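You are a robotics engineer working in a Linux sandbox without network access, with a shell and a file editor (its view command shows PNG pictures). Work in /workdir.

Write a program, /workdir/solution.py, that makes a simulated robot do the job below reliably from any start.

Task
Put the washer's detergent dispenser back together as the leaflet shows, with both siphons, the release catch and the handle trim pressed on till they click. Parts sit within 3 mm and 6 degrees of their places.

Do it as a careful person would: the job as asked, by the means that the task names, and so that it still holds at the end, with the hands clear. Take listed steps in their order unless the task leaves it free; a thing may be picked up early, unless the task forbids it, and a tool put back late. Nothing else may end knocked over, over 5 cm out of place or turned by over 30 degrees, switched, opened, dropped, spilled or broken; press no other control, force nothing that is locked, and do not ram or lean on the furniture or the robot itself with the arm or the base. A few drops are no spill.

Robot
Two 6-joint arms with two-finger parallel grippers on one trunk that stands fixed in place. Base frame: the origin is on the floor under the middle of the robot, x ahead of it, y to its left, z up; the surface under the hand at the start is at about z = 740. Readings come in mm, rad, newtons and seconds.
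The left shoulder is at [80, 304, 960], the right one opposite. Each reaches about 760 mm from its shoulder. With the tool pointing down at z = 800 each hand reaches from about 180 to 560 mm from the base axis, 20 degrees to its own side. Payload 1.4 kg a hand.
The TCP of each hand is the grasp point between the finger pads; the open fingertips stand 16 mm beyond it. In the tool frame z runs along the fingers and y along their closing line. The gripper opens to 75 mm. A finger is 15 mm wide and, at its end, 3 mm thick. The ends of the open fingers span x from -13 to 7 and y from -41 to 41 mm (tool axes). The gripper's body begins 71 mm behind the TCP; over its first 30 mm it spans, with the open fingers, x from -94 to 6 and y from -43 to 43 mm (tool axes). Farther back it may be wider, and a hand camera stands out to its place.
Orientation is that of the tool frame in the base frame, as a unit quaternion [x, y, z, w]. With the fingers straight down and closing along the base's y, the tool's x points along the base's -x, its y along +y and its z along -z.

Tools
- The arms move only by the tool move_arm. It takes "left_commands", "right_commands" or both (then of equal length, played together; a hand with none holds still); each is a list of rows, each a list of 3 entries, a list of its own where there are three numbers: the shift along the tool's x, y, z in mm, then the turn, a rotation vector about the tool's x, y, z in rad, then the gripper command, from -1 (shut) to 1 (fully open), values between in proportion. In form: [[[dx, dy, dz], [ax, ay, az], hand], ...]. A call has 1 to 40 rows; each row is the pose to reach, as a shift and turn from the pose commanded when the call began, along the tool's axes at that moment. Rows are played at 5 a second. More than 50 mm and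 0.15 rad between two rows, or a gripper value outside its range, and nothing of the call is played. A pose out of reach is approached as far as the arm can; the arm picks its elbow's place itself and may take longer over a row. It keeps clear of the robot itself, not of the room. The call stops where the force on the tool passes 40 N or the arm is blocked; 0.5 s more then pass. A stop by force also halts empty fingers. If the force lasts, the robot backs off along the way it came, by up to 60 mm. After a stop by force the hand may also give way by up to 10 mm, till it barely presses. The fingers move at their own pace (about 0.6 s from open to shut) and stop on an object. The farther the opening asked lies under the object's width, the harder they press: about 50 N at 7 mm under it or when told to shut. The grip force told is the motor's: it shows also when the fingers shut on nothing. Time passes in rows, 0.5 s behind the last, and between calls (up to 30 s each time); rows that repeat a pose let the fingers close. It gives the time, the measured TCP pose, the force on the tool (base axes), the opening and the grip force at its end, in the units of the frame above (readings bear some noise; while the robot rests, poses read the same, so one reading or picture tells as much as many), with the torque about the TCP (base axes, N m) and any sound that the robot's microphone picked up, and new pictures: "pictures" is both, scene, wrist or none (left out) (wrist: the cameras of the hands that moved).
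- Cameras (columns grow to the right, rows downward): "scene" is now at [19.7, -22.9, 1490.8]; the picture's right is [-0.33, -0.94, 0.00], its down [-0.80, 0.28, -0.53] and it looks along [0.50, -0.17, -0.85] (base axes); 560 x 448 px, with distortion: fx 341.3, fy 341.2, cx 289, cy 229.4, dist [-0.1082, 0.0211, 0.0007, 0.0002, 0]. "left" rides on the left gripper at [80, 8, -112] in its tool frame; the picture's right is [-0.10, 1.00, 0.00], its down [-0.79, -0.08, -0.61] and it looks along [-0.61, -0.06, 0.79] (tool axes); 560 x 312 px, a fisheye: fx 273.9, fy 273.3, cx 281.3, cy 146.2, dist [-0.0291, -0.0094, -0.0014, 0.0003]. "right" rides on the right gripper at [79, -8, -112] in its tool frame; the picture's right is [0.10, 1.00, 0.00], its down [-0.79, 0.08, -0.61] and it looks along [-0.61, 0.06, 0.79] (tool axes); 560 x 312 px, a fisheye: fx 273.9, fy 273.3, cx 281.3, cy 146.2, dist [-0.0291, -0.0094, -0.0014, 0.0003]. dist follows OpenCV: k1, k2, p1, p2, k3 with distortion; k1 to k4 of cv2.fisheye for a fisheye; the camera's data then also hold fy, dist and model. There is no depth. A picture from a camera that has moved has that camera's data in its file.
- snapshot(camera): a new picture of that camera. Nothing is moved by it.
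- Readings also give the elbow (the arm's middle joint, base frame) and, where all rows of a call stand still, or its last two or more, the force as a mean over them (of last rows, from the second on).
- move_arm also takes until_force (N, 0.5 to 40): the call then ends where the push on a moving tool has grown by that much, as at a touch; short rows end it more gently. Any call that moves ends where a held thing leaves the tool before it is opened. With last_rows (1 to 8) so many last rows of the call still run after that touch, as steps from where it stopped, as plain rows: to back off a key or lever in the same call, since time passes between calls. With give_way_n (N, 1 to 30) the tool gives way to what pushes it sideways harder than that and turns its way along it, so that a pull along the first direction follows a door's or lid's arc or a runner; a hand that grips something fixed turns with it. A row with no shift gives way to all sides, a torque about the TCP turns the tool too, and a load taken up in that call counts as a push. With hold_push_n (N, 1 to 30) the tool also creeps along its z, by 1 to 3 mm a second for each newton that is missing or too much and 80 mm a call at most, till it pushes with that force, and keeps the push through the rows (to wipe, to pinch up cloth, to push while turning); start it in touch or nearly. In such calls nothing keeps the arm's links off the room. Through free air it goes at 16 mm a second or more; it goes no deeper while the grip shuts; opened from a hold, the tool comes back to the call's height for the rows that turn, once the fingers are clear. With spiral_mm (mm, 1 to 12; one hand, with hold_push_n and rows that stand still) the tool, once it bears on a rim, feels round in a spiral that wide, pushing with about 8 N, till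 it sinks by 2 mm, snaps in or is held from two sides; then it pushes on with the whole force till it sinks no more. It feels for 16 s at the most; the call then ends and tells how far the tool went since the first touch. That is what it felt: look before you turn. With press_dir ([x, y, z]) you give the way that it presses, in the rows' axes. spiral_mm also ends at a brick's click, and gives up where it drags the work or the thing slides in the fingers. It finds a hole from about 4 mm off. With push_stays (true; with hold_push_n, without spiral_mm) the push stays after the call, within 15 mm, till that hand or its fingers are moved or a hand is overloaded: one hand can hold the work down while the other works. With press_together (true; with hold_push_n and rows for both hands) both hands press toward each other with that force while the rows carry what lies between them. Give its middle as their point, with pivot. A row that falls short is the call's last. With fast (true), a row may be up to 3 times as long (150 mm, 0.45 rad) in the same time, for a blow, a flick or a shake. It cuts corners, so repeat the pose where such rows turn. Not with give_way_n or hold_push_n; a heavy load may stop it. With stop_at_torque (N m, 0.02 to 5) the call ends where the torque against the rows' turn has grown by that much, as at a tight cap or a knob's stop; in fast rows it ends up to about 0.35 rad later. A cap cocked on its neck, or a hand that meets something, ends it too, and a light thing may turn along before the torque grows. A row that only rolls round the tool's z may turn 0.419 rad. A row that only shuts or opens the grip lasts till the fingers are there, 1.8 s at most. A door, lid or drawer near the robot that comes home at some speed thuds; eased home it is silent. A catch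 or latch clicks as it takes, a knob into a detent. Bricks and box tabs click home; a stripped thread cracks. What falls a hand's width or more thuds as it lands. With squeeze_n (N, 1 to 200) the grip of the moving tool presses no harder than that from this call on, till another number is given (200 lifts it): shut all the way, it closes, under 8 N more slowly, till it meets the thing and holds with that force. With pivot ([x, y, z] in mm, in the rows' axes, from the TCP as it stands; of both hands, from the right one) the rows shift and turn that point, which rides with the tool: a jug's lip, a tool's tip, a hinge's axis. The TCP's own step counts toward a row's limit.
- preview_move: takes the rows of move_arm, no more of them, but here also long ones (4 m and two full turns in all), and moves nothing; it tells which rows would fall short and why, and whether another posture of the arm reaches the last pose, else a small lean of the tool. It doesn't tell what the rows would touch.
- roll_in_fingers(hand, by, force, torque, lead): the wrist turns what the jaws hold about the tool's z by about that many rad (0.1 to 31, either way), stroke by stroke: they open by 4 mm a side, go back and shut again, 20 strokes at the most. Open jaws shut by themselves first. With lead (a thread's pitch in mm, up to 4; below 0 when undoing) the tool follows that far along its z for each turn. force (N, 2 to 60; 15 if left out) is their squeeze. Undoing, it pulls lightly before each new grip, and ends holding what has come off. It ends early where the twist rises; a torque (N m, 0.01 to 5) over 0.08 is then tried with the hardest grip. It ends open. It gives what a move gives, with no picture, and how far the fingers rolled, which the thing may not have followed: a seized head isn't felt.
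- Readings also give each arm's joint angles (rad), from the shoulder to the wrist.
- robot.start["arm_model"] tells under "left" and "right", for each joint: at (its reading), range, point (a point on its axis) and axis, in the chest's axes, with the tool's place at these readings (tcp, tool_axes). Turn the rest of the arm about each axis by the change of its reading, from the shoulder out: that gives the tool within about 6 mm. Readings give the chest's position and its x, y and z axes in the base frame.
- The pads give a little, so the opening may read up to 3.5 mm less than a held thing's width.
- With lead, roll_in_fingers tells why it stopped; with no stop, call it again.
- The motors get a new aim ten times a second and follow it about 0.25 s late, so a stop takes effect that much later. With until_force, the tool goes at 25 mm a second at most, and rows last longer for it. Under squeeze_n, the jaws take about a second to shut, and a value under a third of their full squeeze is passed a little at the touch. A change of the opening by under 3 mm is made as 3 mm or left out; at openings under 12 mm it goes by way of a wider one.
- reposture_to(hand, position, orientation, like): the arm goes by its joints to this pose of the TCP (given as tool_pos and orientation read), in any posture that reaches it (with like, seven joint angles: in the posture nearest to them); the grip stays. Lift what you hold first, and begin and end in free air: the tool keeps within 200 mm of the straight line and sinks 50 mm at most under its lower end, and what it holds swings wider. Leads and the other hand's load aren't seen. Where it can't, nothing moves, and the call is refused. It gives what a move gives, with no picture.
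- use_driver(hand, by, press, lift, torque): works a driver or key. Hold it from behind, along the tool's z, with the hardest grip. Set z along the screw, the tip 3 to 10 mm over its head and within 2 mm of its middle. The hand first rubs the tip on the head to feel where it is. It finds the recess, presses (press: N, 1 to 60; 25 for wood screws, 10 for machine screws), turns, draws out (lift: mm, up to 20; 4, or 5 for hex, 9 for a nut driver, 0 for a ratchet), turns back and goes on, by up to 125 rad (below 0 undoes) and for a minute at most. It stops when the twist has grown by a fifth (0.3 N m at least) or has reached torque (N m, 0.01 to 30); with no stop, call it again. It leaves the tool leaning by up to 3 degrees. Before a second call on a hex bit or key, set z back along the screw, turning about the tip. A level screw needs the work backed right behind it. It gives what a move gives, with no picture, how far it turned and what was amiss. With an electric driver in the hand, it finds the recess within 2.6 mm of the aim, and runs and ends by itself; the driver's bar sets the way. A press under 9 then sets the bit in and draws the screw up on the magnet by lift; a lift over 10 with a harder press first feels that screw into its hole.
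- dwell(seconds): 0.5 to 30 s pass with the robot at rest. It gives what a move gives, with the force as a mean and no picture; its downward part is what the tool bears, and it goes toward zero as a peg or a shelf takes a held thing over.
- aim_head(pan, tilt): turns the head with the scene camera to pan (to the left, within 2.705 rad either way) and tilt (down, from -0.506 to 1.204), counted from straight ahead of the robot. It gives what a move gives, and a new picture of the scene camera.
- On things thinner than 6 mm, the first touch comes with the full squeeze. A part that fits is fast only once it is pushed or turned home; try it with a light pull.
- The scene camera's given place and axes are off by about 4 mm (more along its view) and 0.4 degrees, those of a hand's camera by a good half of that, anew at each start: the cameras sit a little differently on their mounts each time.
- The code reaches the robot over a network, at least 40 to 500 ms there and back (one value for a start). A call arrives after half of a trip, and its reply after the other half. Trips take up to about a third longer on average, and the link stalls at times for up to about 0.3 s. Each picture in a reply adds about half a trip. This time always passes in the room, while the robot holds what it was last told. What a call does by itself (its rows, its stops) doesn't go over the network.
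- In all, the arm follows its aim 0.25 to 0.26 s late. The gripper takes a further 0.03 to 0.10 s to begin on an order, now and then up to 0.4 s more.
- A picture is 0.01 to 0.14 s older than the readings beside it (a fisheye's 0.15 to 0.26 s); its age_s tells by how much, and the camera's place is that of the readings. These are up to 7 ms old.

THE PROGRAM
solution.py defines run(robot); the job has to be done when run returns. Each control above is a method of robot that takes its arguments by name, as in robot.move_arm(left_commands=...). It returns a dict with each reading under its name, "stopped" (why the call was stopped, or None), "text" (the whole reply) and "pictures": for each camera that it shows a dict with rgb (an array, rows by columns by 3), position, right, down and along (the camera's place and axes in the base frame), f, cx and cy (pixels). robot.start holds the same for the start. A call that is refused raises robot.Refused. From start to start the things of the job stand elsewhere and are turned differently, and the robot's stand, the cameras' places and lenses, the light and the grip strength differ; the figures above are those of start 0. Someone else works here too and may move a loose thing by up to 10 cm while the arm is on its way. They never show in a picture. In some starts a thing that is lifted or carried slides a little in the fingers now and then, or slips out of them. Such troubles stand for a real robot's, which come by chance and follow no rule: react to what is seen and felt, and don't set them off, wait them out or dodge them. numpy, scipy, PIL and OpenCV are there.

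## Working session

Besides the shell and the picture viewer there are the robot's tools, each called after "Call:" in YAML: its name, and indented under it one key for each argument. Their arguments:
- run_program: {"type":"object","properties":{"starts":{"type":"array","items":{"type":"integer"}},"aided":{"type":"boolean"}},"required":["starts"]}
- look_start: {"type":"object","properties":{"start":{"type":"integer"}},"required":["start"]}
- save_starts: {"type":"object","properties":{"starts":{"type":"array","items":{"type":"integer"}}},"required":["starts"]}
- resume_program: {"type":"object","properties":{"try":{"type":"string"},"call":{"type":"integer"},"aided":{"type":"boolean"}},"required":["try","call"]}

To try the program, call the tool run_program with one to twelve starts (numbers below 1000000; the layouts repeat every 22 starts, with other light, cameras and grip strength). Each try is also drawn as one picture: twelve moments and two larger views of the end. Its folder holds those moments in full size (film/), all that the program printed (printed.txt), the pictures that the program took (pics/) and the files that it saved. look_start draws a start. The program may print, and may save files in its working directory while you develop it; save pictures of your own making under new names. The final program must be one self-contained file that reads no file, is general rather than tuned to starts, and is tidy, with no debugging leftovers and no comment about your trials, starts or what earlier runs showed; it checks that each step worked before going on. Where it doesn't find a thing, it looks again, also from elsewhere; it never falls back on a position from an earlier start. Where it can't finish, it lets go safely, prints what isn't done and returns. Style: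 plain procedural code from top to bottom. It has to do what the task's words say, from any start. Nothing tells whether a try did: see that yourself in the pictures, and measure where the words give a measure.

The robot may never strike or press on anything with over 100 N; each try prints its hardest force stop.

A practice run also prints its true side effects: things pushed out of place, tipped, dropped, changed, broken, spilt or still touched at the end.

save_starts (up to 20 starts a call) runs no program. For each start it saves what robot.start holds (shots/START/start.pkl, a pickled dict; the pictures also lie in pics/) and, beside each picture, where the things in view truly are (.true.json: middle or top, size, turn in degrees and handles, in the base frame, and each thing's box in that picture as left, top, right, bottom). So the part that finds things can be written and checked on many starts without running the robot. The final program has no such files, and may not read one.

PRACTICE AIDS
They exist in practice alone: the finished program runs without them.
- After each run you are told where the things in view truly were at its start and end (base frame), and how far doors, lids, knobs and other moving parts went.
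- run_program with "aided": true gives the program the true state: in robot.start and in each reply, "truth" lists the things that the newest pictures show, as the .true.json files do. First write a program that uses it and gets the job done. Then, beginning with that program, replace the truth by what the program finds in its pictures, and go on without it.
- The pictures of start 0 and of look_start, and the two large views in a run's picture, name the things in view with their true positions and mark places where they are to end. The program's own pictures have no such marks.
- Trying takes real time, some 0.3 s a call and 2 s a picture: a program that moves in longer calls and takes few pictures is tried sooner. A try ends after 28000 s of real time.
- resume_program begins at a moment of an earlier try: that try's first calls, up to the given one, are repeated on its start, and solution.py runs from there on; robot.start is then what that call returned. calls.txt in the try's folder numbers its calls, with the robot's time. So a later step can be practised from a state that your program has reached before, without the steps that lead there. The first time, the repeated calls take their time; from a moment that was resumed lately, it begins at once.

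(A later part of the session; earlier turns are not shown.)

```bash
cd /workdir && cat src/p1* src/p2*
```

```text
"""Puts the washer's detergent dispenser together in the order of its leaflet.

Lengths are in mm, poses are 4x4 matrices. Every part has its origin in the middle of its
underside, with x to the right, y to the rear and z up as it sits in the dispenser.
"""
import cv2
import numpy as np
from scipy.linalg import block_diag
from scipy.spatial import ConvexHull
from scipy.spatial.transform import Rotation

TABLE_Z = 740.0
X, Y, Z = np.eye(3)
DEG = np.pi / 180
HALF_TURN = np.diag([-1.0, -1.0, 1.0, 1.0])


# ---------------------------------------------------------------- poses

def turn(vector):
    return Rotation.from_rotvec(vector).as_matrix()


def pose(place=(0, 0, 0), axes=np.eye(3)):
    place, axes = np.asarray(place, float), np.asarray(axes, float)
    T = np.zeros(np.broadcast_shapes(place.shape[:-1], axes.shape[:-2]) + (4, 4))
    T[..., :3, :3], T[..., :3, 3], T[..., 3, 3] = axes, place, 1
    return T


def inv(T):
    return np.linalg.inv(T)


def apply(T, points):
    return np.asarray(points, float) @ np.swapaxes(T[..., :3, :3], -1, -2) + (T[:3, 3] if T.ndim == 2 else T[..., None, :3, 3])


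def unit(v):
    return v / (np.linalg.norm(v, axis=-1, keepdims=True) + 1e-12)


def to_pose(step):
    return pose(step[:3], turn(step[3:]))


def to_step(T):
    return np.r_[T[:3, 3], Rotation.from_matrix(T[:3, :3]).as_rotvec()]


def shifted(T, by):
    return pose(by) @ T


def turned(T, vector, about):
    R = turn(vector)
    return pose(about - R @ about, R) @ T


def angle_between(a, b):
    return np.arccos(np.clip(np.sum(unit(a) * unit(b), -1), -1, 1))


def aligning(a, b):
    """The smallest turn that takes direction a to direction b."""
    return unit(np.cross(a, b)) * angle_between(a, b)


# ---------------------------------------------------------------- the arms

SIDE = {'left': 1.0, 'right': -1.0}
OTHER = {'left': 'right', 'right': 'left'}
DOWN = np.diag([-1.0, 1.0, -1.0])
JOINT_LOW = np.array([-2.58, -1.535, 0.035, -1.535, 0.035, -2.059])
JOINT_HIGH = np.array([3.01, 2.059, 3.054, 1.535, 3.106, 2.059])
JOINT_STIFFNESS = np.array([80, 105, 48, 9, 9, 9]) * 1e3  # N mm per rad
UPPER_ARM, FOREARM, FOREARM_RISE, WRIST_LINK, SHOULDER_OUT = 264.0, 245.0, 60.0, 74.0, 20.0
WRIST_IN_TOOL = np.array([-44.0, 0.0, -166.3])


def arm_base(hand):
    return np.array([60.0, 300.0 * SIDE[hand], 960.0])


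def joints_for(hand, T, errors=0):
    """Joint angles for tool poses, less their errors, and the room left to the nearest limit (below 0: out of reach)."""
    s, R = SIDE[hand], T[..., :3, :3]
    wrist = T[..., :3, 3] + R @ WRIST_IN_TOOL - arm_base(hand)
    swing = np.arctan2(wrist[..., 1], wrist[..., 0])
    cos, sin, along = np.cos(swing), np.sin(swing), R[..., 2]
    lean = np.arctan2(along[..., 0] * cos + along[..., 1] * sin, -along[..., 2])
    aside = np.arcsin(np.clip(along[..., 1] * cos - along[..., 0] * sin, -1, 1))
    out = np.hypot(wrist[..., 0], wrist[..., 1]) - SHOULDER_OUT - WRIST_LINK * np.sin(lean)
    up = wrist[..., 2] + WRIST_LINK * np.cos(lean)
    a, b, span = UPPER_ARM, np.hypot(FOREARM, FOREARM_RISE), np.hypot(out, up)
    bend = np.arccos(np.clip((span ** 2 - a * a - b * b) / (2 * a * b), -1, 0.99))
    shoulder = np.arctan2(out, up) - np.arctan2(b * np.sin(bend), a + b * np.cos(bend))
    elbow = bend + np.arctan2(FOREARM_RISE, FOREARM)
    level = -np.stack([np.cos(lean) * cos, np.cos(lean) * sin, np.sin(lean)], -1)
    roll = np.arctan2(np.sum(np.cross(level, R[..., 0]) * along, -1), np.sum(level * R[..., 0], -1))
    q = np.stack([-s * swing, shoulder, elbow, np.pi - lean - shoulder - elbow, np.pi / 2 + s * aside, -s * roll], -1) - errors
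    return q, np.minimum(np.minimum(q - JOINT_LOW, JOINT_HIGH - q).min(-1), (a + b - span) / 100)


def arm_points(hand, q):
    """Shoulder, elbow and the two wrist points, with the tool's axes."""
    s = SIDE[hand]
    swing, fore, lean = -s * q[0], q[1] + q[2], np.pi - q[1] - q[2] - q[3]
    out = np.cumsum([SHOULDER_OUT, UPPER_ARM * np.sin(q[1]), FOREARM * np.sin(fore) - FOREARM_RISE * np.cos(fore),
                     WRIST_LINK * np.sin(lean)])
    up = np.cumsum([0, UPPER_ARM * np.cos(q[1]), FOREARM * np.cos(fore) + FOREARM_RISE * np.sin(fore),
                    -WRIST_LINK * np.cos(lean)])
    points = arm_base(hand) + np.stack([out * np.cos(swing), out * np.sin(swing), up], 1)
    return points, turn(Z * swing) @ turn(-Y * lean) @ turn(X * s * (q[4] - np.pi / 2)) @ DOWN @ turn(-Z * s * q[5])


def tool_for(hand, q):
    points, R = arm_points(hand, q)
    return pose(points[-1] - R @ WRIST_IN_TOOL, R)


# ---------------------------------------------------------------- shapes

def within(boxes, points):
    return ((points[:, None] > boxes[:, 0::2]) & (points[:, None] < boxes[:, 1::2])).all(-1).any(-1)


def skin(box, spacing):
    """Points all over the surface of a box."""
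    ticks = [np.linspace(low, high, int((high - low) / spacing) + 2) for low, high in np.reshape(box, (3, 2))]
    faces = [np.meshgrid(*[t[[0, -1]] if i == k else t for i, t in enumerate(ticks)]) for k in range(3)]
    return np.unique(np.concatenate([np.stack(face, -1).reshape(-1, 3) for face in faces]), axis=0)


def solid(boxes=(), cylinders=(), spacing=2.0, most=99):
    """A shape of boxes (x, x, y, y, z, z) and upright cylinders (x, y, radius, z, z).

    Its edges are sampled as rows of point, direction and the normals of the two faces that meet there.
    """
    boxes, cylinders = np.array(boxes, float).reshape(-1, 6), np.array(cylinders, float).reshape(-1, 5)
    edges, axes = [], np.eye(3)
    for box in boxes:
        for k in range(3):
            u, v, length = (k + 1) % 3, (k + 2) % 3, box[2 * k + 1] - box[2 * k]
            count = np.clip(int(length / spacing), 3, most) if length > 3.5 else 0
            for t in box[2 * k] + length * (np.arange(count) + 0.5) / max(count, 1):
                for i, j in np.ndindex(2, 2):
                    point = axes[k] * t + axes[u] * box[2 * u + i] + axes[v] * box[2 * v + j]
                    edges.append([point, axes[k], axes[u] * (2 * i - 1), axes[v] * (2 * j - 1)])
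    for x, y, radius, low, high in cylinders:
        for a in np.linspace(0, 2 * np.pi, int(2 * np.pi * radius / spacing), endpoint=False):
            out = np.array([np.cos(a), np.sin(a), 0])
            edges += [[out * radius + (x, y, z), np.cross(Z, out), out, Z * up] for z, up in ((low, -1), (high, 1))]
    edges = np.array(edges)
    cores = np.array([[x - r * 0.7, x + r * 0.7, y - r * 0.7, y + r * 0.7, low, high] for x, y, r, low, high in cylinders])
    hulls = np.array([[x - r, x + r, y - r, y + r, low, high] for x, y, r, low, high in cylinders])
    opaque, bulk = np.vstack([boxes, cores.reshape(-1, 6)]), np.vstack([boxes, hulls.reshape(-1, 6)])
    point, a, b = edges[:, 0], edges[:, 2] * 0.15, edges[:, 3] * 0.15
    buried = within(opaque, point + a + b) | within(opaque, point + a - b) | within(opaque, point - a + b)
    corners = np.concatenate([skin(box, 1e3) for box in bulk])
    return {'edges': edges[~buried], 'cylinders': cylinders, 'opaque': opaque, 'bulk': bulk, 'spacing': spacing,
            'corners': corners, 'skin': np.concatenate([skin(box, 1.4) for box in bulk]),
            'middle': (corners.min(0) + corners.max(0)) / 2, 'size': np.ptp(corners, axis=0)}


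def dispenser_boxes():
    boxes = [(-78, 78, -95, -92, 0, 50), (-78, 78, 92, 95, 0, 50), (-78, 78, -95, 95, 0, 3), (-56.25, -32.25, 73, 92, 0, 40)]
    boxes += [(x - 1.5, x + 1.5, -95, 95, 0, 50) for x in (-76.5, -12, 34, 76.5)]
    for x in (-55, 55):
        boxes += [(x - 7.5, x - 5.5, -93, -80, 0, 50), (x + 5.5, x + 7.5, -93, -80, 0, 50), (x - 7.5, x + 7.5, -82, -80, 0, 50)]
    return boxes


def plate_boxes(width):
    return [(-width / 2, width / 2, -2, 2, 0, 44.5), (-11, 11, -2, 2, 43, 65)]


def rest_boxes():
    walls = [(x - 19, x + 19, y - 1.5, y + 1.5, 5, 20) for x in (-50, 50) for y in (-49, -41)]
    return [(-100, 100, -65, 65, 0, 6)] + walls + [(x - 8, x + 8, y - 1.5, y + 1.5, 5, 20) for x in (-75, 75) for y in (28, 52)]


def panel_boxes():
    hooks = [box for x in (-55, 55) for box in ((x - 4, x + 4, 7, 21, 50, 56.5), (x - 4, x + 4, 13, 21, 26.5, 51))]
    return [(-95, 95, -8, 8, 0, 66)] + hooks


# A finger in the tool's frame: rows of z, the x of its back and its thickness. Its front is at x = 7.
FINGER = np.array([(16, -4, 2), (12.4, -7.6, 2.3), (4.4, -15, 3.8), (-3.6, -20.7, 5.2), (-13.6, -27, 7.1), (-25.6, -34.7, 12.2),
                   (-38, -56, 20), (-50, -98, 28), (-68, -98, 31)])
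PALM = np.array([(-98, 8, -50, 50, -100, -64), (-76, -12, -32, 32, -200, -100)], float)


def finger_corners(opening, sign, rows):
    return np.array([(x, sign * (opening / 2 + out), z) for z, back, thick in rows for x in (back, 7.2) for out in (0, thick)])


def open_fingers():
    """The edges by which the hand's camera sees the outline of its open fingers."""
    edges = []
    for sign in (-1, 1):
        for (z0, back0, thick0), (z1, back1, thick1) in zip(FINGER[1:5], FINGER[2:6]):
            inner = np.array([(back0, sign * 37.5, z0), (back1, sign * 37.5, z1)]), -sign * Y, unit(-X + 0.8 * Z)
            outer = np.array([(7.2, sign * (37.5 + thick0), z0), (7.2, sign * (37.5 + thick1), z1)]), X, sign * Y
            for ends, a, b in (inner, outer):
                edges += [[point, unit(ends[1] - ends[0]), a, b] for point in np.linspace(*ends, 9, endpoint=False)]
    return {'edges': np.array(edges), 'cylinders': [], 'opaque': np.zeros((0, 6)), 'middle': np.zeros(3), 'size': 1e3}


POSTS = [(11, 52, 4.5, 3, 35), (55.25, 56, 4.5, 3, 35)]
SHAPE = {
    'dispenser': solid(dispenser_boxes(), POSTS, 3.0),
    'blue siphon': solid((), [(0, 0, 9, 0, 35)], 1.5),
    'green siphon': solid((), [(0, 0, 9, 0, 35)], 1.5),
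    'softener cover': solid([(-24.5, 24.5, -45, 45, 6, 9), (-20.5, 20.5, -42, 42, 0, 7), (-3, 3, -20, 20, 8, 26)]),
    'release catch': solid([(-15, 15, -9.5, 9.5, 0, 22)], (), 1.5),
    'gel flap': solid(plate_boxes(60), (), 1.0, 20),
    'bleach baffle': solid(plate_boxes(38), (), 1.0, 20),
    'front panel': solid(panel_boxes(), [(x, 0, 2.5, 65, 73) for x in (-35, 35)], 1.5, 20),
    'handle trim': solid([(-55, 55, -8, 8, 0, 14)], (), 1.2, 24),
    'rest': solid(rest_boxes(), (), 4.0),
    'leaflet': solid([(-210, 210, 0, 4, 0, 297)], (), 8.0),
    'fingers': open_fingers(),
}
# The ways a thing can rest: the direction in its own frame that then points up, first as it is usually found.
RESTS = {'dispenser': [Z], 'rest': [Z], 'leaflet': [(0, -0.5, 0.866)], 'blue siphon': [X, Z, -Z], 'green siphon': [X, Z, -Z],
         'softener cover': [Z, (0.62, 0, -0.785)], 'release catch': [Z, X, Y, -X, -Y, -Z], 'gel flap': [Z, Y], 'bleach baffle': [Z, Y],
         'front panel': [Z, Y, -Y, (0, -0.9, 0.44)], 'handle trim': [Z]}
SIPHONS, PLATES = ('blue siphon', 'green siphon'), ('gel flap', 'bleach baffle')
ROUNDING = {'release catch': 1.5, 'blue siphon': 1.5, 'green siphon': 1.5, 'gel flap': 3.0, 'bleach baffle': 3.0}
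HUES = {'blue siphon': (95, 155), 'gel flap': (160, 197), 'green siphon': (198, 250), 'bleach baffle': (270, 328),
        'release catch': (335, 385), 'softener cover': (35, 88)}

# The parts in the leaflet's order: their seat in the dispenser, how far above it they meet their guide,
# and how far off in x and y they still slip into that guide.
PARTS = {
    'blue siphon': ((11, 52, 7.5), 27.5, (1.1, 1.1)),
    'green siphon': ((55.25, 56, 7.5), 27.5, (1.1, 1.1)),
    'softener cover': ((11, 49, 44), 6, (1.3, 1.5)),
    'release catch': ((-44.25, 81.3, 40), 9, (1.0, 1.0)),
    'gel flap': ((-44.25, 45, 3), 47, (2.0, 1.0)),
    'bleach baffle': ((55.25, 12, 3), 47, (2.0, 1.0)),
    'front panel': ((0, -103.6, 1.5), 22, (1.5, 1.1)),
    'handle trim': ((0, -103.8, 67.5), 7, (1.0, 0.9)),
}
HOLLOW = SIPHONS + ('release catch',)
CLICKING = HOLLOW + ('handle trim',)
# Where the fingers can hold a thing: the point between their pads, their closing line, the width there, and a cost.
SIPHON_HOLDS = [((0, 0, z), (np.cos(a), np.sin(a), 0), 18, 0) for z in (31, 22) for a in np.arange(6) * np.pi / 6] + [((0, 0, 4), Y, 18, 0)]
PLATE_HOLDS = [((0, 0, 57), Y, 4, 0), ((0, 0, 56), X, 22, 0.6), ((0, 0, 60), X, 22, 1.0)]
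HOOK_AND_PEG_HOLDS = [((x, 18, 53), X, 8, 5) for x in (-55, 55)] + [((x, 0, z), X, 5, 7) for x in (-35, 35) for z in (72, 74.5)]
HOLDS = {
    'dispenser': [((-12, y, 39), X, 4, (y / 50) ** 2) for y in (-70, -50, -25, 24, 68)],
    'blue siphon': SIPHON_HOLDS,
    'green siphon': SIPHON_HOLDS,
    'softener cover': [((0, y, 20), X, 6, abs(y) / 40) for y in (-12, 0, 12)] + [((0, 0, 20), Y, 40, 0.4)],
    'release catch': [((0, 0, z), axis, width, 0) for z in (17, 11, 5) for axis, width in ((X, 30), (Y, 19))],
    'gel flap': PLATE_HOLDS,
    'bleach baffle': PLATE_HOLDS,
    'front panel': [((x, 0, z), Y, 16, (x / 60) ** 2) for x in (-80, -20, 0, 20, 80) for z in (60, 50)] + HOOK_AND_PEG_HOLDS,
    'handle trim': [((x, 0, 9), Y, 16, (x / 35) ** 2) for x in (-40, -20, 0, 20, 40)],
}
# By how many degrees the fingers may meet a loose thing askew: about the vertical, and about the thing's length.
SKEWS = {'softener cover': ((0, 15, 30), (0, 15, 30)), 'release catch': ((0, 10, 20), (0, 15, 30)),
         'blue siphon': ((0, 15, 30), (0, 15, 30)), 'green siphon': ((0, 15, 30), (0, 15, 30)),
         'front panel': ((0, 10), (0, 10, 20, 30)), 'handle trim': ((0, 12, 25, 40), (0, 10, 20))}
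```

```bash
cd /workdir && cat src/p3* src/p4*
```

```text
# ---------------------------------------------------------------- pictures

BLOOM = 0.4  # pixels by which glare and blur may widen or narrow an outline all round
SHRINK = 0.6  # mm by which gloss and rounded edges may make a thing look smaller or larger


def project(view, points):
    """Pixels of points given in the camera's frame."""
    k, x, y, z = view['dist'], points[..., 0], points[..., 1], points[..., 2]
    if view['model'] == 'fisheye':
        r = np.hypot(x, y) + 1e-9
        t = np.minimum(np.arctan2(r, z), 1.5)
        scale = t * (1 + t ** 2 * (k[0] + t ** 2 * (k[1] + t ** 2 * (k[2] + t ** 2 * k[3])))) / r
        a, b = x * scale, y * scale
    else:
        x, y = np.clip(x / np.maximum(z, 1), -2, 2), np.clip(y / np.maximum(z, 1), -2, 2)
        r = x * x + y * y
        scale = 1 + r * (k[0] + r * (k[1] + r * k[4]))
        a = x * scale + 2 * k[2] * x * y + k[3] * (r + 2 * x * x)
        b = y * scale + 2 * k[3] * x * y + k[2] * (r + 2 * y * y)
    return np.stack([view['f'] * a + view['cx'], view['fy'] * b + view['cy']], -1)


def rays(view, pixels):
    """Directions in the camera's frame in which the pixels look."""
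    matrix = np.array([[view['f'], 0, view['cx']], [0, view['fy'], view['cy']], [0, 0, 1]])
    undistort = cv2.fisheye.undistortPoints if view['model'] == 'fisheye' else cv2.undistortPoints
    flat = undistort(np.array(pixels, float).reshape(-1, 1, 2), matrix, np.array(view['dist'], float))[:, 0]
    return unit(np.c_[flat, np.ones(len(flat))]).reshape(np.shape(pixels)[:-1] + (3,))


def sample(image, pixels):
    flat = pixels.reshape(-1, 2).astype(np.float32)
    grid = np.pad(flat, ((0, 500 - len(flat) % 500), (0, 0))).reshape(-1, 500, 2)
    values = cv2.remap(image, grid, None, cv2.INTER_LINEAR, borderMode=cv2.BORDER_REPLICATE)
    return values.reshape((-1,) + image.shape[2:])[:len(flat)].reshape(pixels.shape[:-1] + image.shape[2:])


def in_picture(view, pixels, border=4):
    rows, columns = view['rgb'].shape[:2]
    fits = (pixels > border).all(-1) & (pixels[..., 0] < columns - 1 - border) & (pixels[..., 1] < rows - 1 - border)
    if view['model'] == 'fisheye':
        fits &= np.linalg.norm(pixels - (view['cx'], view['cy']), axis=-1) < 265
    return fits


def make_view(picture):
    """A picture with its camera's pose and its colours balanced on the grey gripper or on the white things."""
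    view = dict(picture, maps={}, screens=[])
    axes = np.array([picture['right'], picture['down'], picture['along']]).T
    view['pose'] = pose(picture['position'], Rotation.from_matrix(axes).as_matrix())
    view['colour'] = rgb = picture['rgb'].astype(np.float32)
    if picture['model'] == 'fisheye':
        neutral = rgb[-40:-10, 220:340].reshape(-1, 3).mean(0)
    else:
        pixels = rgb.reshape(-1, 3)
        pixels = pixels[pixels.max(1) < 252]
        neutral = np.median(pixels[pixels.sum(1) >= np.percentile(pixels.sum(1), 85)], 0)
    view['log'] = np.log(cv2.GaussianBlur(rgb, (0, 0), 0.5) * (neutral.mean() / neutral).astype(np.float32) + 8)
    return view


def likeness(view, name):
    """A map that is about 1 higher on the named thing than around it."""
    if name not in view['maps']:
        log = view['log']
        a, b = log[..., 0] - log[..., 1], log[..., 2] - log[..., 1]
        strength = np.hypot(a, b)
        if name in HUES:
            low, high = HUES[name]
            off = np.abs((np.degrees(np.arctan2(b, a)) - (low + high) / 2 + 180) % 360 - 180) - (high - low) / 2
            value = np.clip((strength - (0.33 if name == 'blue siphon' else 0.2)) / 0.35, 0, 1) * np.clip(1 - off / 8, 0, 1)
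        elif name == 'fingers':
            value = -log.mean(2) / 0.3
        elif name == 'front panel':
            value = (0.45 * log[..., 1] + 2.2 * np.clip(a - b, -0.5, 0.05) - 2 * np.clip(strength - 0.35, 0, 0.4)) / 0.5
        else:
            value = (log[..., 1] + 1.2 * np.clip(a - b, -0.5, 0.05) - 2 * np.clip(strength - 0.35, 0, 0.4)) / 0.5
        view['maps'][name] = value.astype(np.float32)
    return view['maps'][name]


def ray_hits(boxes, starts, ways, reach, grow=-0.05):
    ways = np.where(np.abs(ways) < 1e-9, 1e-9, ways)[:, None]
    t1, t2 = (boxes[:, 0::2] - grow - starts[:, None]) / ways, (boxes[:, 1::2] + grow - starts[:, None]) / ways
    enter, leave = np.minimum(t1, t2).max(-1), np.maximum(t1, t2).min(-1)
    return ((enter < leave) & (leave > 0) & (enter < reach)).any(1)


def screened(view, thing, points):
    """Which points of a thing (both in the camera's frame) lie behind the fingers, other things or what rides on it."""
    hidden = np.zeros(len(points), bool)
    for kind, T, body in view['screens']:
        T = inv(thing @ T) if kind == 'rider' else T
        eye, local = T[:3, 3], apply(T, points)
        if kind != 'planes':
            hidden |= ray_hits(body, local + unit(eye - local) * 2.5, eye - local, 1, 1.2)
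        else:
            start, rate = local @ body[:, :3].T + body[:, 3] - 0.8, (eye - local) @ body[:, :3].T
            t = -start / np.where(np.abs(rate) < 1e-9, 1e-9, rate)
            enter, leave = np.where(rate < 0, t, 0).max(1), np.where(rate >= 0, t, 1).min(1)
            hidden |= np.maximum(enter, 0) < np.minimum(leave, 1)
    return hidden


def outline(view, name, T):
    """The edges in sight of a thing at pose T in the camera's frame.

    Gives their points (the thing's frame), pixels, normals in the picture, whether the thing's likeness
    falls off along that normal, and the share of its edges that is in sight.
    """
    shape, eye = SHAPE[name], inv(T)[:3, 3]
    edges = [shape['edges']]
    for x, y, radius, low, high in shape['cylinders']:
        toward = np.array([eye[0] - x, eye[1] - y, 0])
        spread = np.arccos(min(1, radius / np.linalg.norm(toward)))
        for sign in (-1, 1):
            out = turn(Z * sign * spread) @ unit(toward)
            edges.append([[out * radius + (x, y, z), Z, unit(toward), 2 * out - unit(toward)]
                          for z in np.arange(low + 2, high - 1.9, shape['spacing'] * 0.7)])
    point, along, a, b = np.concatenate(edges).transpose(1, 0, 2)
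    sight = unit(eye - point)
    face_a, face_b = np.sum(sight * a, 1), np.sum(sight * b, 1)
    keep = (np.maximum(face_a, face_b) > 0.12) & ~ray_hits(shape['opaque'], point, eye - point, 1)
    out = a + b
    if name == 'dispenser':
        out = np.where(a[:, 2:] > 0.5, b, a)
        keep &= (np.maximum(a[:, 2], b[:, 2]) > 0.5) & (point[:, 2] > 38)
        border = np.ones(len(point), bool)
    else:
        border = (face_a * face_b <= 0) & ~ray_hits(shape['opaque'], point + out * 0.8, -sight, 1e3)
        if name == 'handle trim':
            top = np.where(a[:, 2] > 0.5, face_a, np.where(b[:, 2] > 0.5, face_b, -1)) > 0.12
            out, border, keep = np.where(a[:, 2:] > 0.5, b, a), top, keep & top
    if name in ROUNDING:
        square = np.abs(np.sum(a * b, 1)) < 0.01
        rounded = np.abs(along[:, 1]) > 0.5 if name in PLATES else square & (np.minimum(a[:, 2], b[:, 2]) > -0.5)
        bulge = unit(np.abs(face_b)[:, None] * a + np.abs(face_a)[:, None] * b) - a - b
        point, keep = point + ROUNDING[name] * bulge * rounded[:, None], keep & (border | ~rounded)
    point, along, out, border = point[keep], along[keep], out[keep], border[keep]
    seen = apply(T, point)
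    pixel = project(view, seen)
    tangent = project(view, apply(T, point + along * 0.1)) - pixel
    normal = unit(tangent[:, ::-1] * (-1, 1))
    normal *= np.where(np.sum((project(view, apply(T, point + out * 0.1)) - pixel) * normal, 1) < 0, -1, 1)[:, None]
    clear = in_picture(view, pixel) & ~screened(view, T, seen)
    return point[clear], pixel[clear], normal[clear], border[clear], clear.sum() / max(len(clear), 1)


def either_way(view, name):
    """Whether the thing may be lighter or darker than what is behind it, as the white panel is from close by."""
    return name == 'front panel' and view['model'] == 'fisheye'


def contrast(view, name, pixel, normal, shifts, blur):
    """How well an outline parts the thing's likeness from its surroundings, for each shift in the picture."""
    key = (name, blur)
    if key not in view['maps']:
        view['maps'][key] = cv2.GaussianBlur(likeness(view, name), (0, 0), blur)
    image, at, gap = view['maps'][key], pixel + shifts[:, None], normal * (0.7 + blur)
    drop = (sample(image, at - gap) - sample(image, at + gap)) / 0.6
    return np.clip(np.maximum(drop, -1.5 * drop) if either_way(view, name) else drop, -0.5, 1).mean(1)


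def search(view, name, guesses, stiffness, reach, step=2.0):
    """Slides each guess (camera frame) by up to reach pixels, on the way that a stiffness matrix makes easiest.

    Gives rows of score, slid pose and guess, best first.
    """
    line = np.arange(-np.ceil(reach / step), np.ceil(reach / step) + 1) * step
    shifts = np.stack(np.meshgrid(line, line), -1).reshape(-1, 2)
    found = []
    for T in guesses:
        _, pixel, normal, border, share = outline(view, name, T)
        pixel, normal = (pixel, normal) if either_way(view, name) else (pixel[border], normal[border])
        if len(pixel) < 8:
            continue
        some = np.linspace(0, len(pixel) - 1, min(len(pixel), 140)).astype(int)
        scores = contrast(view, name, pixel[some], normal[some], shifts, step * 0.5)
        scores -= 0.04 * np.sum((shifts / (reach + step)) ** 2, 1)
        centre = apply(T, SHAPE[name]['middle'])
        ray = rays(view, project(view, centre) + shifts[scores.argmax()])
        slide = ray * (ray @ stiffness @ centre) / (ray @ stiffness @ ray) - centre
        found.append((scores.max() * min(1, 0.4 + 1.5 * share), shifted(T, slide), T))
    return sorted(found, key=lambda item: -item[0])


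def edge_offsets(view, name, pixel, normal, border, reach):
    """For each edge point the distance along its normal to the edge in the picture, and a weight."""
    steps = np.arange(-reach - 1, reach + 1.01, 0.5)
    line = pixel[:, None] + steps[:, None] * normal[:, None]
    aside = (normal[:, ::-1] * (-0.8, 0.8))[:, None]
    colour = sum(sample(view['colour'], line + k * aside) for k in (-1, 0, 1)) / 3
    slope = np.linalg.norm(colour[:, 2:] - colour[:, :-2], axis=2) / 1.73
    line, steps = line[:, 1:-1], steps[1:-1]
    like = likeness(view, name)
    inner, outer = sample(like, line - 1.8 * normal[:, None]), sample(like, line + 1.8 * normal[:, None])
    trust = np.clip((inner - outer) / 0.4, 0, 1)
    crease = np.clip(np.minimum(inner, outer) * 2, 0, 1) if name in HUES else np.ones_like(inner)
    trust = np.where(border[:, None], trust, 0.6 * crease * (reach < 2.6))
    trust = np.maximum(trust, 0.6 * either_way(view, name))
    peak = (slope[:, 1:-1] > slope[:, :-2]) & (slope[:, 1:-1] >= slope[:, 2:])
    merit = np.where(peak, np.sqrt(slope * 1.0)[:, 1:-1] * trust[:, 1:-1], 0) * np.exp(-0.5 * (steps[1:-1] / reach) ** 2)
    rows, best = np.arange(len(pixel)), merit.argmax(1) + 1
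    before, top, after = slope[rows, best - 1], slope[rows, best], slope[rows, best + 1]
    offset = steps[best] + np.clip(0.25 * (before - after) / np.minimum(before - 2 * top + after, -1e-6), -0.5, 0.5)
    return offset, np.clip((top - 2.5) / 12, 0, 1) * trust[rows, best] * (merit.max(1) > 0)


def refine(view, name, T, prior, information, reaches=(5, 4, 3, 2, 2, 1.5)):
    """Fits the thing's edges to the picture, held toward a prior pose (information: about the thing's own axes).

    Gives the pose in the camera's frame, the share of its border that fits, and what the picture tells of the pose.
    """
    fit, told = 0.0, np.zeros((6, 6))
    for reach in reaches:
        point, pixel, normal, border, in_sight = outline(view, name, T)
        if border.sum() < 8:
            return T, 0.0, told
        offset, weight = edge_offsets(view, name, pixel, normal, border, reach)
        nudges = np.diag([0.1, 0.1, 0.1, 0.002, 0.002, 0.002])
        rates = np.stack([np.sum((project(view, apply(T @ to_pose(n), point)) - pixel) * normal, 1) / n.sum() for n in nudges], 1)
        nearer = rates[:, :3] @ (inv(T)[:3, 3] - SHAPE[name]['middle'])
        rates, held = np.c_[rates, border * BLOOM, nearer * SHRINK / np.median(SHAPE[name]['size'])], block_diag(information, 1, 1)
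        away, step = np.r_[to_step(inv(prior) @ T), 0, 0], np.zeros(8)
        for width in (reach * 0.6, reach * 0.4, reach * 0.25, max(0.35, reach * 0.15)):
            miss = offset - rates @ step
            share = weight / (1 + (miss / width) ** 2) ** 1.5 / (0.5 + 0.25 * reach) ** 2
            told = rates.T @ (rates * share[:, None])
            step = np.linalg.solve(told + held, rates.T @ (share * offset) - held @ away)
        T, told = T @ to_pose(step[:6]), told[:6, :6]
        fit = np.mean((np.abs(offset - rates @ step) < 0.8)[border] * np.clip(weight[border] * 3, 0, 1))
    return T, fit * (1 if name == 'dispenser' else min(1, 0.3 + 2 * in_sight)), told


def spread(millimetres, degrees, frame=np.eye(4)):
    """Information matrix for standard deviations along and about the axes of a frame, given in the thing's own."""
    into = np.kron(np.eye(2), frame[:3, :3].T)
    into[:3, 3:] = frame[:3, :3].T @ np.cross(np.eye(3), frame[:3, 3]).T
    return into.T @ np.diag(1 / np.r_[np.broadcast_to(millimetres, 3), np.broadcast_to(degrees, 3) * DEG] ** 2) @ into


def gripper_screens(camera_in_tool, opening):
    screens = [('boxes', camera_in_tool, PALM)]
    for sign in (-1, 1):
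        for rows in (slice(0, 5), slice(4, 7), slice(6, 9)):
            planes = np.unique(ConvexHull(finger_corners(opening, sign, FINGER[rows])).equations.round(5), axis=0)
            screens.append(('planes', camera_in_tool, planes))
    return screens


# ---------------------------------------------------------------- moving

hands = {'left': {}, 'right': {}}
heard = {'click': False}


def true_pose_at(hand, read, drift=None):
    """Where the tool truly is at a reading; the drift is an offset of each joint and a shift of the whole arm."""
    drift = hands[hand]['drift'] if drift is None else drift
    return shifted(tool_for(hand, joints_for(hand, read)[0] + drift[:6]), drift[6:])


def reading_for(hand, T):
    drift = hands[hand]['drift']
    return tool_for(hand, joints_for(hand, shifted(T, -drift[6:]), drift[:6])[0])


def tool(hand):
    return true_pose_at(hand, hands[hand]['read'])


def note(reply):
    for hand, state in hands.items():
        if hand + '_tool_pos' in reply:
            state['read'] = pose(reply[hand + '_tool_pos'], Rotation.from_quat(reply[hand + '_orientation']).as_matrix())
            state['width'], state['joints'] = reply[hand + '_gripper_width'], reply[hand + '_joint angles']
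    sounds = str(reply.get('heard'))
    heard['click'] = (heard['click'] or 'snap' in sounds or 'click' in sounds) and 'pop' not in sounds
    return reply


def take_aim(robot, hand):
    """Commands the pose where the hand is, for after a move that fell short nothing tells what is commanded."""
    state = hands[hand]
    state['aim'] = shifted(state['read'], Z * 3)
    try:
        note(robot.reposture_to(hand=hand, position=state['aim'][:3, 3].tolist(), like=list(state['joints']),
                                orientation=Rotation.from_matrix(state['aim'][:3, :3]).as_quat().tolist()))
    except robot.Refused:
        LOG('reposture refused')  # DEV
        state['aim'] = state['read']


def play(robot, hand, path, pictures='none'):
    """Sends the hand along poses as its motors read them; gives the last reply."""
    state = hands[hand]
    for first in range(0, len(path), 40):
        part = path[first:first + 40]
        steps = [to_step(inv(state['aim']) @ T) for T in part]
        rows = [[step[:3].tolist(), step[3:].tolist(), float(np.clip(state['opening'] / 37.5 - 1, -1, 1))] for step in steps]
        wanted = pictures if first + 40 >= len(path) else 'none'
        reply = note(robot.move_arm(**{hand + '_commands': rows}, pictures=wanted))
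        globals()['SENT'] = part[-1]; SAID(hand, reply)  # DEV
        state['aim'] = part[-1]
        state['short'] = bool(reply['stopped']) or 'out of reach' in reply['text']
        if state['short']:
            take_aim(robot, hand)
            return dict(reply, pictures={})
    return reply


def line(start, end, pace=25.0, swing=0.1):
    """Poses on the straight way between two poses, at most pace mm and swing rad apart."""
    step = to_step(inv(start) @ end)
    count = int(max(np.linalg.norm(step[:3]) / pace, np.linalg.norm(step[3:]) / swing)) + 1
    return [start @ to_pose(step * (k + 1) / count) for k in range(count)]


def arc(hand, start, end):
    """Poses on the way between two poses on which all joints turn evenly, easing in and out."""
    first, last = joints_for(hand, start)[0], joints_for(hand, end)[0]
    fine = np.array([tool_for(hand, q) for q in np.linspace(first, last, 13)])
    steps = np.array([to_step(inv(a) @ b) for a, b in zip(fine, fine[1:])])
    longest = max(np.linalg.norm(steps[:, :3], axis=1).max() / 32, np.linalg.norm(steps[:, 3:], axis=1).max() / 0.1)
    share = np.linspace(0, 1, int(12 * longest * 1.3) + 2)[1:]
    share = 0.4 * share + 0.6 * share ** 2 * (3 - 2 * share)
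    return [tool_for(hand, first + (last - first) * u) for u in share]


def lag(hand):
    """What turns a true pose near the present one into the pose to command for it."""
    return hands[hand]['aim'] @ inv(tool(hand))


def slide(robot, hand, target, pace=12.0, pictures='none'):
    """Moves the tool straight from where it truly is to a true pose."""
    path = line(hands[hand]['aim'], lag(hand) @ target, pace, pace / 200)
    return play(robot, hand, path + path[-1:], pictures)


def lower(robot, hand, depth, pace=3.0):
    """Lowers the aim straight down; the soft arm presses on whatever stops it. Gives how far the hand sank."""
    state = hands[hand]
    level, path = state['read'][2, 3], line(state['aim'], shifted(state['aim'], -Z * depth), pace)
    play(robot, hand, path + path[-1:] * 2)
    return level - state['read'][2, 3]


def touch_down(robot, hand, steps):
    """Lowers the hand by small steps till something holds it up."""
    for _ in range(steps):
        if lower(robot, hand, 4) < 1.5:
            break


def bear(robot, hand, force):
    """Makes the soft arm, held up where it is, bear with a force at its fingertips; gives the force that it feels."""
    state = hands[hand]
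    q = joints_for(hand, state['read'])[0]
    levers = np.array([apply(tool_for(hand, q + nudge) - tool_for(hand, q), Z * 12) / 1e-4 for nudge in np.eye(6) * 1e-4])
    target = tool_for(hand, q + levers @ force / JOINT_STIFFNESS)
    return np.array(play(robot, hand, line(state['aim'], target, 5) + [target] * 2)[hand + '_force'])


def set_jaws(robot, hand, opening):
    hands[hand]['opening'] = opening
    play(robot, hand, [hands[hand]['aim']] * 6)
```

```bash
cd /workdir && cat src/p5* src/p6*
```

```text
# ---------------------------------------------------------------- keeping track of things

places = {}
seated = {}
# The filter's state: the drift of each arm and the pose of each landmark.
OWN = {'left': slice(0, 9), 'right': slice(9, 18), 'dispenser': slice(18, 24), 'rest': slice(24, 30)}
landmarks = {}
doubt = np.zeros((30, 30))


def wake(robot):
    note(robot.start)
    for hand, state in hands.items():
        state.update(aim=state['read'], opening=75.0, load=None, grip=None, short=False, looks=0, drift=np.zeros(9))
        state.update(camera=inv(state['read']) @ make_view(robot.start['pictures'][hand])['pose'], mount_known=spread(2.5, 0.01))
        q = joints_for(hand, pose(arm_base(hand) + (380, 0, -130), DOWN))[0]
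        levers = np.array([(tool_for(hand, q + nudge) - tool_for(hand, q))[:3, 3] / 1e-4 for nudge in np.eye(6) * 1e-4]).T
        causes = np.block([[np.eye(6), np.zeros((6, 3))], [-levers, np.eye(3)]]) * np.repeat((1.3 * DEG, 2.5 * DEG, 3.0), 3)
        doubt[OWN[hand], OWN[hand]] = causes @ causes.T


def place(name, T):
    places[name] = T
    if name == 'dispenser':
        places.update({part: T @ seat for part, seat in seated.items()})


def middle_of(name):
    return apply(places[name], SHAPE[name]['middle'])


def find_mount(hand, view):
    """Corrects the camera's place on the hand by the outline of the open fingers."""
    state = hands[hand]
    prior = inv(state['camera'])
    T, fit, told = refine(view, 'fingers', prior, prior, state['mount_known'], (12, 10, 7, 5, 3, 2, 1.5))
    if fit > 0.6:
        state['camera'], state['mount_known'] = inv(T), state['mount_known'] + told


def hand_view(robot, hand, reply):
    """The picture of the hand's camera, with its true pose and with the gripper as a screen."""
    state = hands[hand]
    if hand not in reply.get('pictures', {}):
        reply = note(robot.snapshot(camera=hand))
    view = make_view(reply['pictures'][hand])
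    if state['width'] > 74.5 and state['mount_known'][2, 2] < 3:
        find_mount(hand, view)
    view.update(hand=hand, pose=tool(hand) @ state['camera'], gripper=gripper_screens(state['camera'], state['width']))
    if state['load']:
        place(state['load'], tool(hand) @ state['held'])
    return view


def set_screens(view, name):
    """Makes everything but the named thing a screen in this view."""
    view['screens'] = list(view.get('gripper', []))
    for other, T in places.items():
        if name == 'dispenser' and other in seated:
            view['screens'].append(('rider', seated[other], SHAPE[other]['opaque']))
        elif other != name:
            view['screens'].append(('boxes', inv(T) @ view['pose'], SHAPE[other]['opaque']))


def best_fit(view, name, guesses, frame, reach, millimetres, degrees):
    """The best fit within reach mm of guesses that are sure to so many mm and degrees in a frame.

    Gives the pose, how well it fits and what the picture tells of it.
    """
    to_camera = inv(view['pose'])
    guesses, frame = [to_camera @ T for T in guesses], to_camera @ frame
    pixels = reach * view['f'] / np.linalg.norm(apply(guesses[0], SHAPE[name]['middle']))
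    fits = [(guesses[0], 0.0, np.zeros((6, 6)))]
    for _, T, guess in search(view, name, guesses, spread(millimetres, 1, frame)[:3, :3], pixels, 1.0 + pixels / 20)[:3]:
        fits.append(refine(view, name, T, guess, spread(millimetres, degrees, inv(guess) @ frame)))
        if fits[-1][1] > 0.85:
            break
    T, fit, told = max(fits, key=lambda item: item[1])
    return view['pose'] @ T, fit, told


def lengthwise_evidence(view, T):
    """What speaks for the dispenser's place along its long walls: its end walls and the coloured parts in it."""
    T = inv(view['pose']) @ T
    point, pixel, normal, border, _ = outline(view, 'dispenser', T)
    ends, evidence = np.abs(np.abs(point[:, 1]) - 93.5) < 1.6, 0.0
    if ends.any():
        offset, weight = edge_offsets(view, 'dispenser', pixel[ends], normal[ends], border[ends], 1.5)
        evidence = np.sum((np.abs(offset) < 0.8) * np.clip(3 * weight, 0, 1)) / 300
    for name in seated.keys() & HUES.keys():
        top = SHAPE[name]['skin'][SHAPE[name]['skin'][:, 2] + PARTS[name][0][2] > 50][::5]
        pixel = project(view, apply(T @ seated[name], top))
        evidence += 0.5 * np.sum(sample(likeness(view, name), pixel) * in_picture(view, pixel)) / len(top) if len(top) else 0
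    return evidence


def see(view, name, reach=6.0, turns=(0,), loose=1.0, enough=0.5):
    """Looks for a thing that rests near its known place; notes the place and gives how well it fits."""
    set_screens(view, name)
    frame, sure = pose(middle_of(name)), (np.array((2.5, 2.5, 1.5)) * loose, (0.6 * loose, 0.6 * loose, 5))
    best = best_fit(view, name, [turned(places[name], Z * angle * DEG, middle_of(name)) for angle in turns], frame, reach, *sure)
    along = (inv(places[name]) @ best[0])[1, 3]
    if name == 'dispenser' and (abs(along) > 3 or (reach > 6 and best[1] < 0.9)):
        steps = [step for step in (0, -6, 6, -13, 13) if abs(step) < reach]
        found = [best] + [best_fit(view, name, [best[0] @ pose(Y * (step - along))], frame, 2, *sure) for step in steps]
        best = max(found, key=lambda item: item[1] + lengthwise_evidence(view, item[0]) - abs((inv(places[name]) @ item[0])[1, 3]) / (12 * reach))
    T, fit, view['told'] = best
    if fit > enough:
        place(name, T)
    return fit


def see_load(view, in_full_sight=True, just_taken=False):
    """Measures how the held thing sits in the fingers, where it may have slid down or turned; gives how well it fits."""
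    state, now = hands[view['hand']], tool(view['hand'])
    name, grip, to_camera = state['load'], state['grip'], inv(state['camera'])
    set_screens(view, name)
    firm = spread((0.6, 0.5, 1.5), (0.5, 0.7, 0.5), inv(grip))
    T, fit, _ = refine(view, name, to_camera @ state['held'], to_camera @ grip, firm, (4, 3, 2, 2, 1.5))
    T = view['pose'] @ T
    for angles, wanted in (((0,), 0.9 if just_taken else 0.7), (range(-30, 31, 5), 0.55)):
        if fit < wanted and in_full_sight:
            guesses = [now @ pose(axes=turn(Y * angle * DEG)) @ grip for angle in angles]
            slid, better, _ = best_fit(view, name, guesses, now, 12, (1.5, 0.6, 3), (0.8, 1 + 2 * (len(angles) > 1), 0.8))
            shown = [outline(view, name, inv(view['pose']) @ guess)[3].sum() for guess in (T, slid)]
            rise = (apply(slid, SHAPE[name]['middle']) - apply(T, SHAPE[name]['middle']))[2]
            LOG('    slid? %.2f %.2f' % (fit, better), shown, fmt(inv(now) @ slid @ inv(grip)))  # DEV
            if better > 0.7 and better * min(shown[1] / max(shown[0], 1), 1) > fit + 0.1 and (just_taken or rise < 0.5 or fit < 0.35):
                LOG('    SLID')  # DEV
                T, fit, state['grip'] = slid, better, inv(now) @ slid
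    if fit > 0.45:
        state['held'] = inv(now) @ T
    place(name, now @ state['held'])
    return fit


def learn_drift(view, name, expected):
    """One step of a Kalman filter that learns the joints' errors from a landmark that has just been seen."""
    hand, own, T = view['hand'], OWN[name], places[name]
    state, seen = hands[hand], inv(view['pose']) @ T
    off = to_step(inv(landmarks.get(name, expected)) @ T)
    if name not in landmarks or (state['looks'] > 2 and (np.linalg.norm(off[:2]) > 9 or abs(off[5]) > 6 * DEG)):
        mat = 1.5 * (name == 'dispenser')
        landmarks[name] = pose((*expected[:2, 3], TABLE_Z + mat), turn(aligning(expected[:3, 2], Z)) @ expected[:3, :3])
        doubt[own], doubt[:, own] = 0, 0
        doubt[own, own] = inv(spread((15, 15, 0.5 + mat), (0.2 + mat / 4, 0.2 + mat / 4, 5)))

    def miss(change):
        camera = true_pose_at(hand, state['read'], state['drift'] + change[OWN[hand]]) @ state['camera']
        return to_step(inv(landmarks[name] @ to_pose(change[own])) @ camera @ seen)

    base = miss(np.zeros(30))
    rates = np.stack([(miss(nudge) - base) / 1e-4 for nudge in np.eye(30) * 1e-4], 1)
    noise = inv(view['told'] + spread(50, 20)) + inv(spread(1.5, 0.3))
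    gain = doubt @ rates.T @ inv(rates @ doubt @ rates.T + noise)
    change = -gain @ base
    doubt[:] -= gain @ rates @ doubt
    for side in hands:
        hands[side]['drift'] = hands[side]['drift'] + change[OWN[side]]
    for mark in landmarks:
        landmarks[mark] = landmarks[mark] @ to_pose(change[OWN[mark]])
    state['looks'] += 1
    view['pose'] = tool(hand) @ state['camera']
    place(name, view['pose'] @ seen)


def see_landmarks(view):
    """Learns from the dispenser and the slotted rest where they are near and in good sight.

    As long as little is known of the arm's errors, its camera may point some degrees off in any way.
    """
    eye = view['pose'][:3, 3]
    for name in ('dispenser', 'rest'):
        if name in places and np.linalg.norm(middle_of(name) - eye) < 340:
            expected = places[name]
            set_screens(view, name)
            if outline(view, name, inv(view['pose']) @ expected)[4] > 0.3:
                if hands[view['hand']]['looks'] < 3:
                    guesses = [turned(expected, (np.array(k) - 3) * 4 * DEG, eye) for k in np.ndindex(7, 7, 7)]
                    place(name, best_fit(view, name, guesses, pose(middle_of(name)), 22, 12, 3)[0])
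                if see(view, name, 14, (-4, 0, 4), 3, 0.75) > 0.75:
                    learn_drift(view, name, expected)
                else:
                    place(name, expected)


# ---------------------------------------------------------------- the room

CELL, MAP_CORNER, MAP_SHAPE = 2.0, np.array([-100.0, -900.0]), (620, 900)
GRID = np.dstack([*(np.indices(MAP_SHAPE) * CELL + MAP_CORNER[:, None, None] + CELL / 2), np.full(MAP_SHAPE, TABLE_Z)])
room = {'bare': np.zeros(MAP_SHAPE, bool), 'floor': np.full(MAP_SHAPE, TABLE_Z + 160, np.float32)}
ruled_out = []


def cells(points):
    index = ((points[..., :2] - MAP_CORNER) / CELL).astype(int)
    return np.clip(index[..., 0], 0, MAP_SHAPE[0] - 1), np.clip(index[..., 1], 0, MAP_SHAPE[1] - 1)


def disc(radius):
    size = 2 * int(round(radius / CELL)) + 1
    return cv2.getStructuringElement(cv2.MORPH_ELLIPSE, (size, size))


def hull_of(mask):
    return cv2.fillConvexPoly(np.zeros(mask.shape, np.uint8), cv2.convexHull(cv2.findNonZero(mask.astype(np.uint8))), 1) > 0


def ground_under(points):
    """The cells under the hull of some points."""
    mask = np.zeros(MAP_SHAPE, bool)
    mask[cells(points)] = True
    return hull_of(mask)


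def blue_of_table(view):
    blue = cv2.GaussianBlur(view['log'][..., 2] - view['log'][..., 0], (0, 0), 1) > 0.2
    _, labels, sizes, _ = cv2.connectedComponentsWithStats(cv2.morphologyEx(blue.astype(np.uint8), cv2.MORPH_OPEN, disc(4)))
    return labels == 1 + sizes[1:, cv2.CC_STAT_AREA].argmax()


def see_table(view):
    """Notes where the table is bare and how far it goes. Beyond it and the robot there may be walls."""
    pixels = project(view, apply(inv(view['pose']), GRID.reshape(-1, 3))).reshape(*MAP_SHAPE, 2)
    room['bare'] |= (sample(blue_of_table(view).astype(np.float32), pixels) > 0.5) & in_picture(view, pixels)
    room['table'] = hull_of(room['bare'])
    x, y = GRID[..., 0], np.abs(GRID[..., 1])
    room['floor'] = np.where(hull_of(room['table'] | ((x < 300) & (y < 530))), TABLE_Z, 1400).astype(np.float32)
    room['floor'][(x < 160) & (y < 410)] = 895


def heights(things, floor=None):
    """The height of whatever stands on each cell."""
    top = (room['floor'] if floor is None else floor).copy()
    for name, T in things.items():
        points = apply(T, SHAPE[name]['skin'])
        np.maximum.at(top, cells(points), points[:, 2].astype(np.float32))
    return top


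def resting(name, up, yaw, spot):
    """The pose of a thing that rests with its middle over a spot, on the table or on the slotted rest."""
    R, level = turn(Z * yaw) @ turn(aligning(np.array(up, float) + 1e-9 * X, Z)), TABLE_Z
    if name in PARTS and 'rest' in places and (np.abs(apply(inv(places['rest']), (*spot[:2], level))[:2]) < (100, 65)).all():
        level += 6
    middle, lowest = R @ SHAPE[name]['middle'], (SHAPE[name]['corners'] @ R[2]).min()
    return pose((spot[0] - middle[0], spot[1] - middle[1], level - lowest), R)


def settle(name):
    """Sets the place of a thing down on the nearest of its ways to rest."""
    R = places[name][:3, :3]
    if name in SIPHONS and abs(R[2, 2]) < 0.7:
        R = np.array([Z, unit(np.cross(R[:, 2], Z)), unit(R[:, 2] * (1, 1, 0))]).T
    up = max(RESTS[name], key=lambda up: R[2] @ up)
    spin = turn(aligning(R @ up, Z)) @ R @ resting(name, up, 0, (0, 0))[:3, :3].T
    place(name, resting(name, up, np.arctan2(spin[1, 0], spin[0, 0]), middle_of(name)))


def likely_spots(view, name):
    """Points over the table where the picture shows something of the thing's colour that isn't yet known."""
    like, table = likeness(view, name), blue_of_table(view)
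    weight = like.copy() if name in HUES else (~table & (like > np.median(like[table]) + 0.4)).astype(np.float32)
    known = [(T, SHAPE[other]['corners']) for other, T in places.items()
             if other != name and (other != 'rest' or name == 'handle trim') and (name not in HUES or other == 'leaflet')]
    if name in HUES and 'dispenser' in places:
        known += [(places['dispenser'], skin((x - 8, x + 8, y - 8, y + 8, low, high), 99)) for x, y, _, low, high in POSTS]
    for T, corners in known:
        cv2.fillConvexPoly(weight, cv2.convexHull(project(view, apply(inv(view['pose']) @ T, corners)).astype(np.int32)), 0)
    width = np.sort(SHAPE[name]['size'])[1] * view['f'] / (view['pose'][2, 3] - TABLE_Z + 100)
    weight = cv2.GaussianBlur(weight * hull_of(table), (0, 0), min(width / 4, 3 if name in HUES else 8))
    level, least, spots = TABLE_Z + min(SHAPE[name]['size'][2] / 2, 130), max(0.04, 0.25 * weight.max()), []
    while weight.max() > least and len(spots) < 24:
        pixel = cv2.minMaxLoc(weight)[3]
        cv2.circle(weight, pixel, int(np.clip(width / 2, 9, 30)), 0, -1)
        ray, eye = view['pose'][:3, :3] @ rays(view, pixel), view['pose'][:3, 3]
        if ray[2] < -0.3:
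            spots.append(eye + ray * (level - eye[2]) / ray[2])
    return spots


def may_lie(name, T):
    """Whether a thing may lie so: not under or behind the leaflet, nor where a close look has not found it."""
    middle = apply(T, SHAPE[name]['middle'])
    x, y, _ = apply(inv(places['leaflet']), middle) if name != 'leaflet' and 'leaflet' in places else np.full(3, np.inf)
    return not (abs(x) < 235 and y > -15) and all(np.linalg.norm(middle - spot) > 25 for spot in ruled_out)


def locate(view, name, spots, reach, ups):
    """Tries every turn of the thing, in each way to rest, within reach mm of the spots; gives the best fit and its pose."""
    set_screens(view, name)
    to_camera, size = inv(view['pose']), SHAPE[name]['size'].max()
    scale = view['f'] / np.linalg.norm(spots[0] - view['pose'][:3, 3])
    step, count = np.clip(max(size / 25, reach / 20) * scale, 1.2, 6), 36 if size > 80 else 18
    fits, level = [(0.0, 0.0, resting(name, ups[0], 0, spots[0]))], spread((30, 30, 2), 1, to_camera)[:3, :3]
    for up in ups:
        guesses = [to_camera @ resting(name, up, yaw, spot) for spot in spots for yaw in np.arange(count) * 2 * np.pi / count]
        found = [view['pose'] @ T for _, T, _ in search(view, name, guesses, level, reach * scale, step)]
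        for T in [T for T in found if may_lie(name, T)][:8 if len(ups) == 1 else 5]:
            middle = apply(T, SHAPE[name]['middle'])
            turns = [turned(T, Z * angle / count, middle) for angle in (-2, 0, 2)]
            T, fit, _ = best_fit(view, name, turns, pose(middle), 6 / scale, (8, 8, 2), (0.8, 0.8, 5))
            fits.append((fit + sum(row[0] for row in search(view, name, [to_camera @ T], level, 0, 1.5)), fit, T))
    return max(fits, key=lambda item: item[0])[1:]


def see_room(view, names):
    """Looks for the named things in a picture that shows much of the table."""
    for name in names:
        spots, reach = likely_spots(view, name), np.clip(np.sort(SHAPE[name]['size'])[1] / 2, 14, 70)
        best = 0.5
        for ups in (RESTS[name][:1], RESTS[name][1:]):
            if spots and ups and best < 0.7:
                fit, T = locate(view, name, spots, reach, ups)
                if fit > best:
                    best, places[name] = fit + 0.1 * (fit < 0.6), T
                    settle(name)
        LOG('room', name, '%.2f' % best, middle_of(name) if name in places else None)  # DEV
    plates = [middle_of(name) for name in PLATES if name in places]
    if 'rest' in names and 'rest' in places and plates and apply(inv(places['rest']), plates)[:, 1].mean() > 0:
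        places['rest'] = places['rest'] @ HALF_TURN
```

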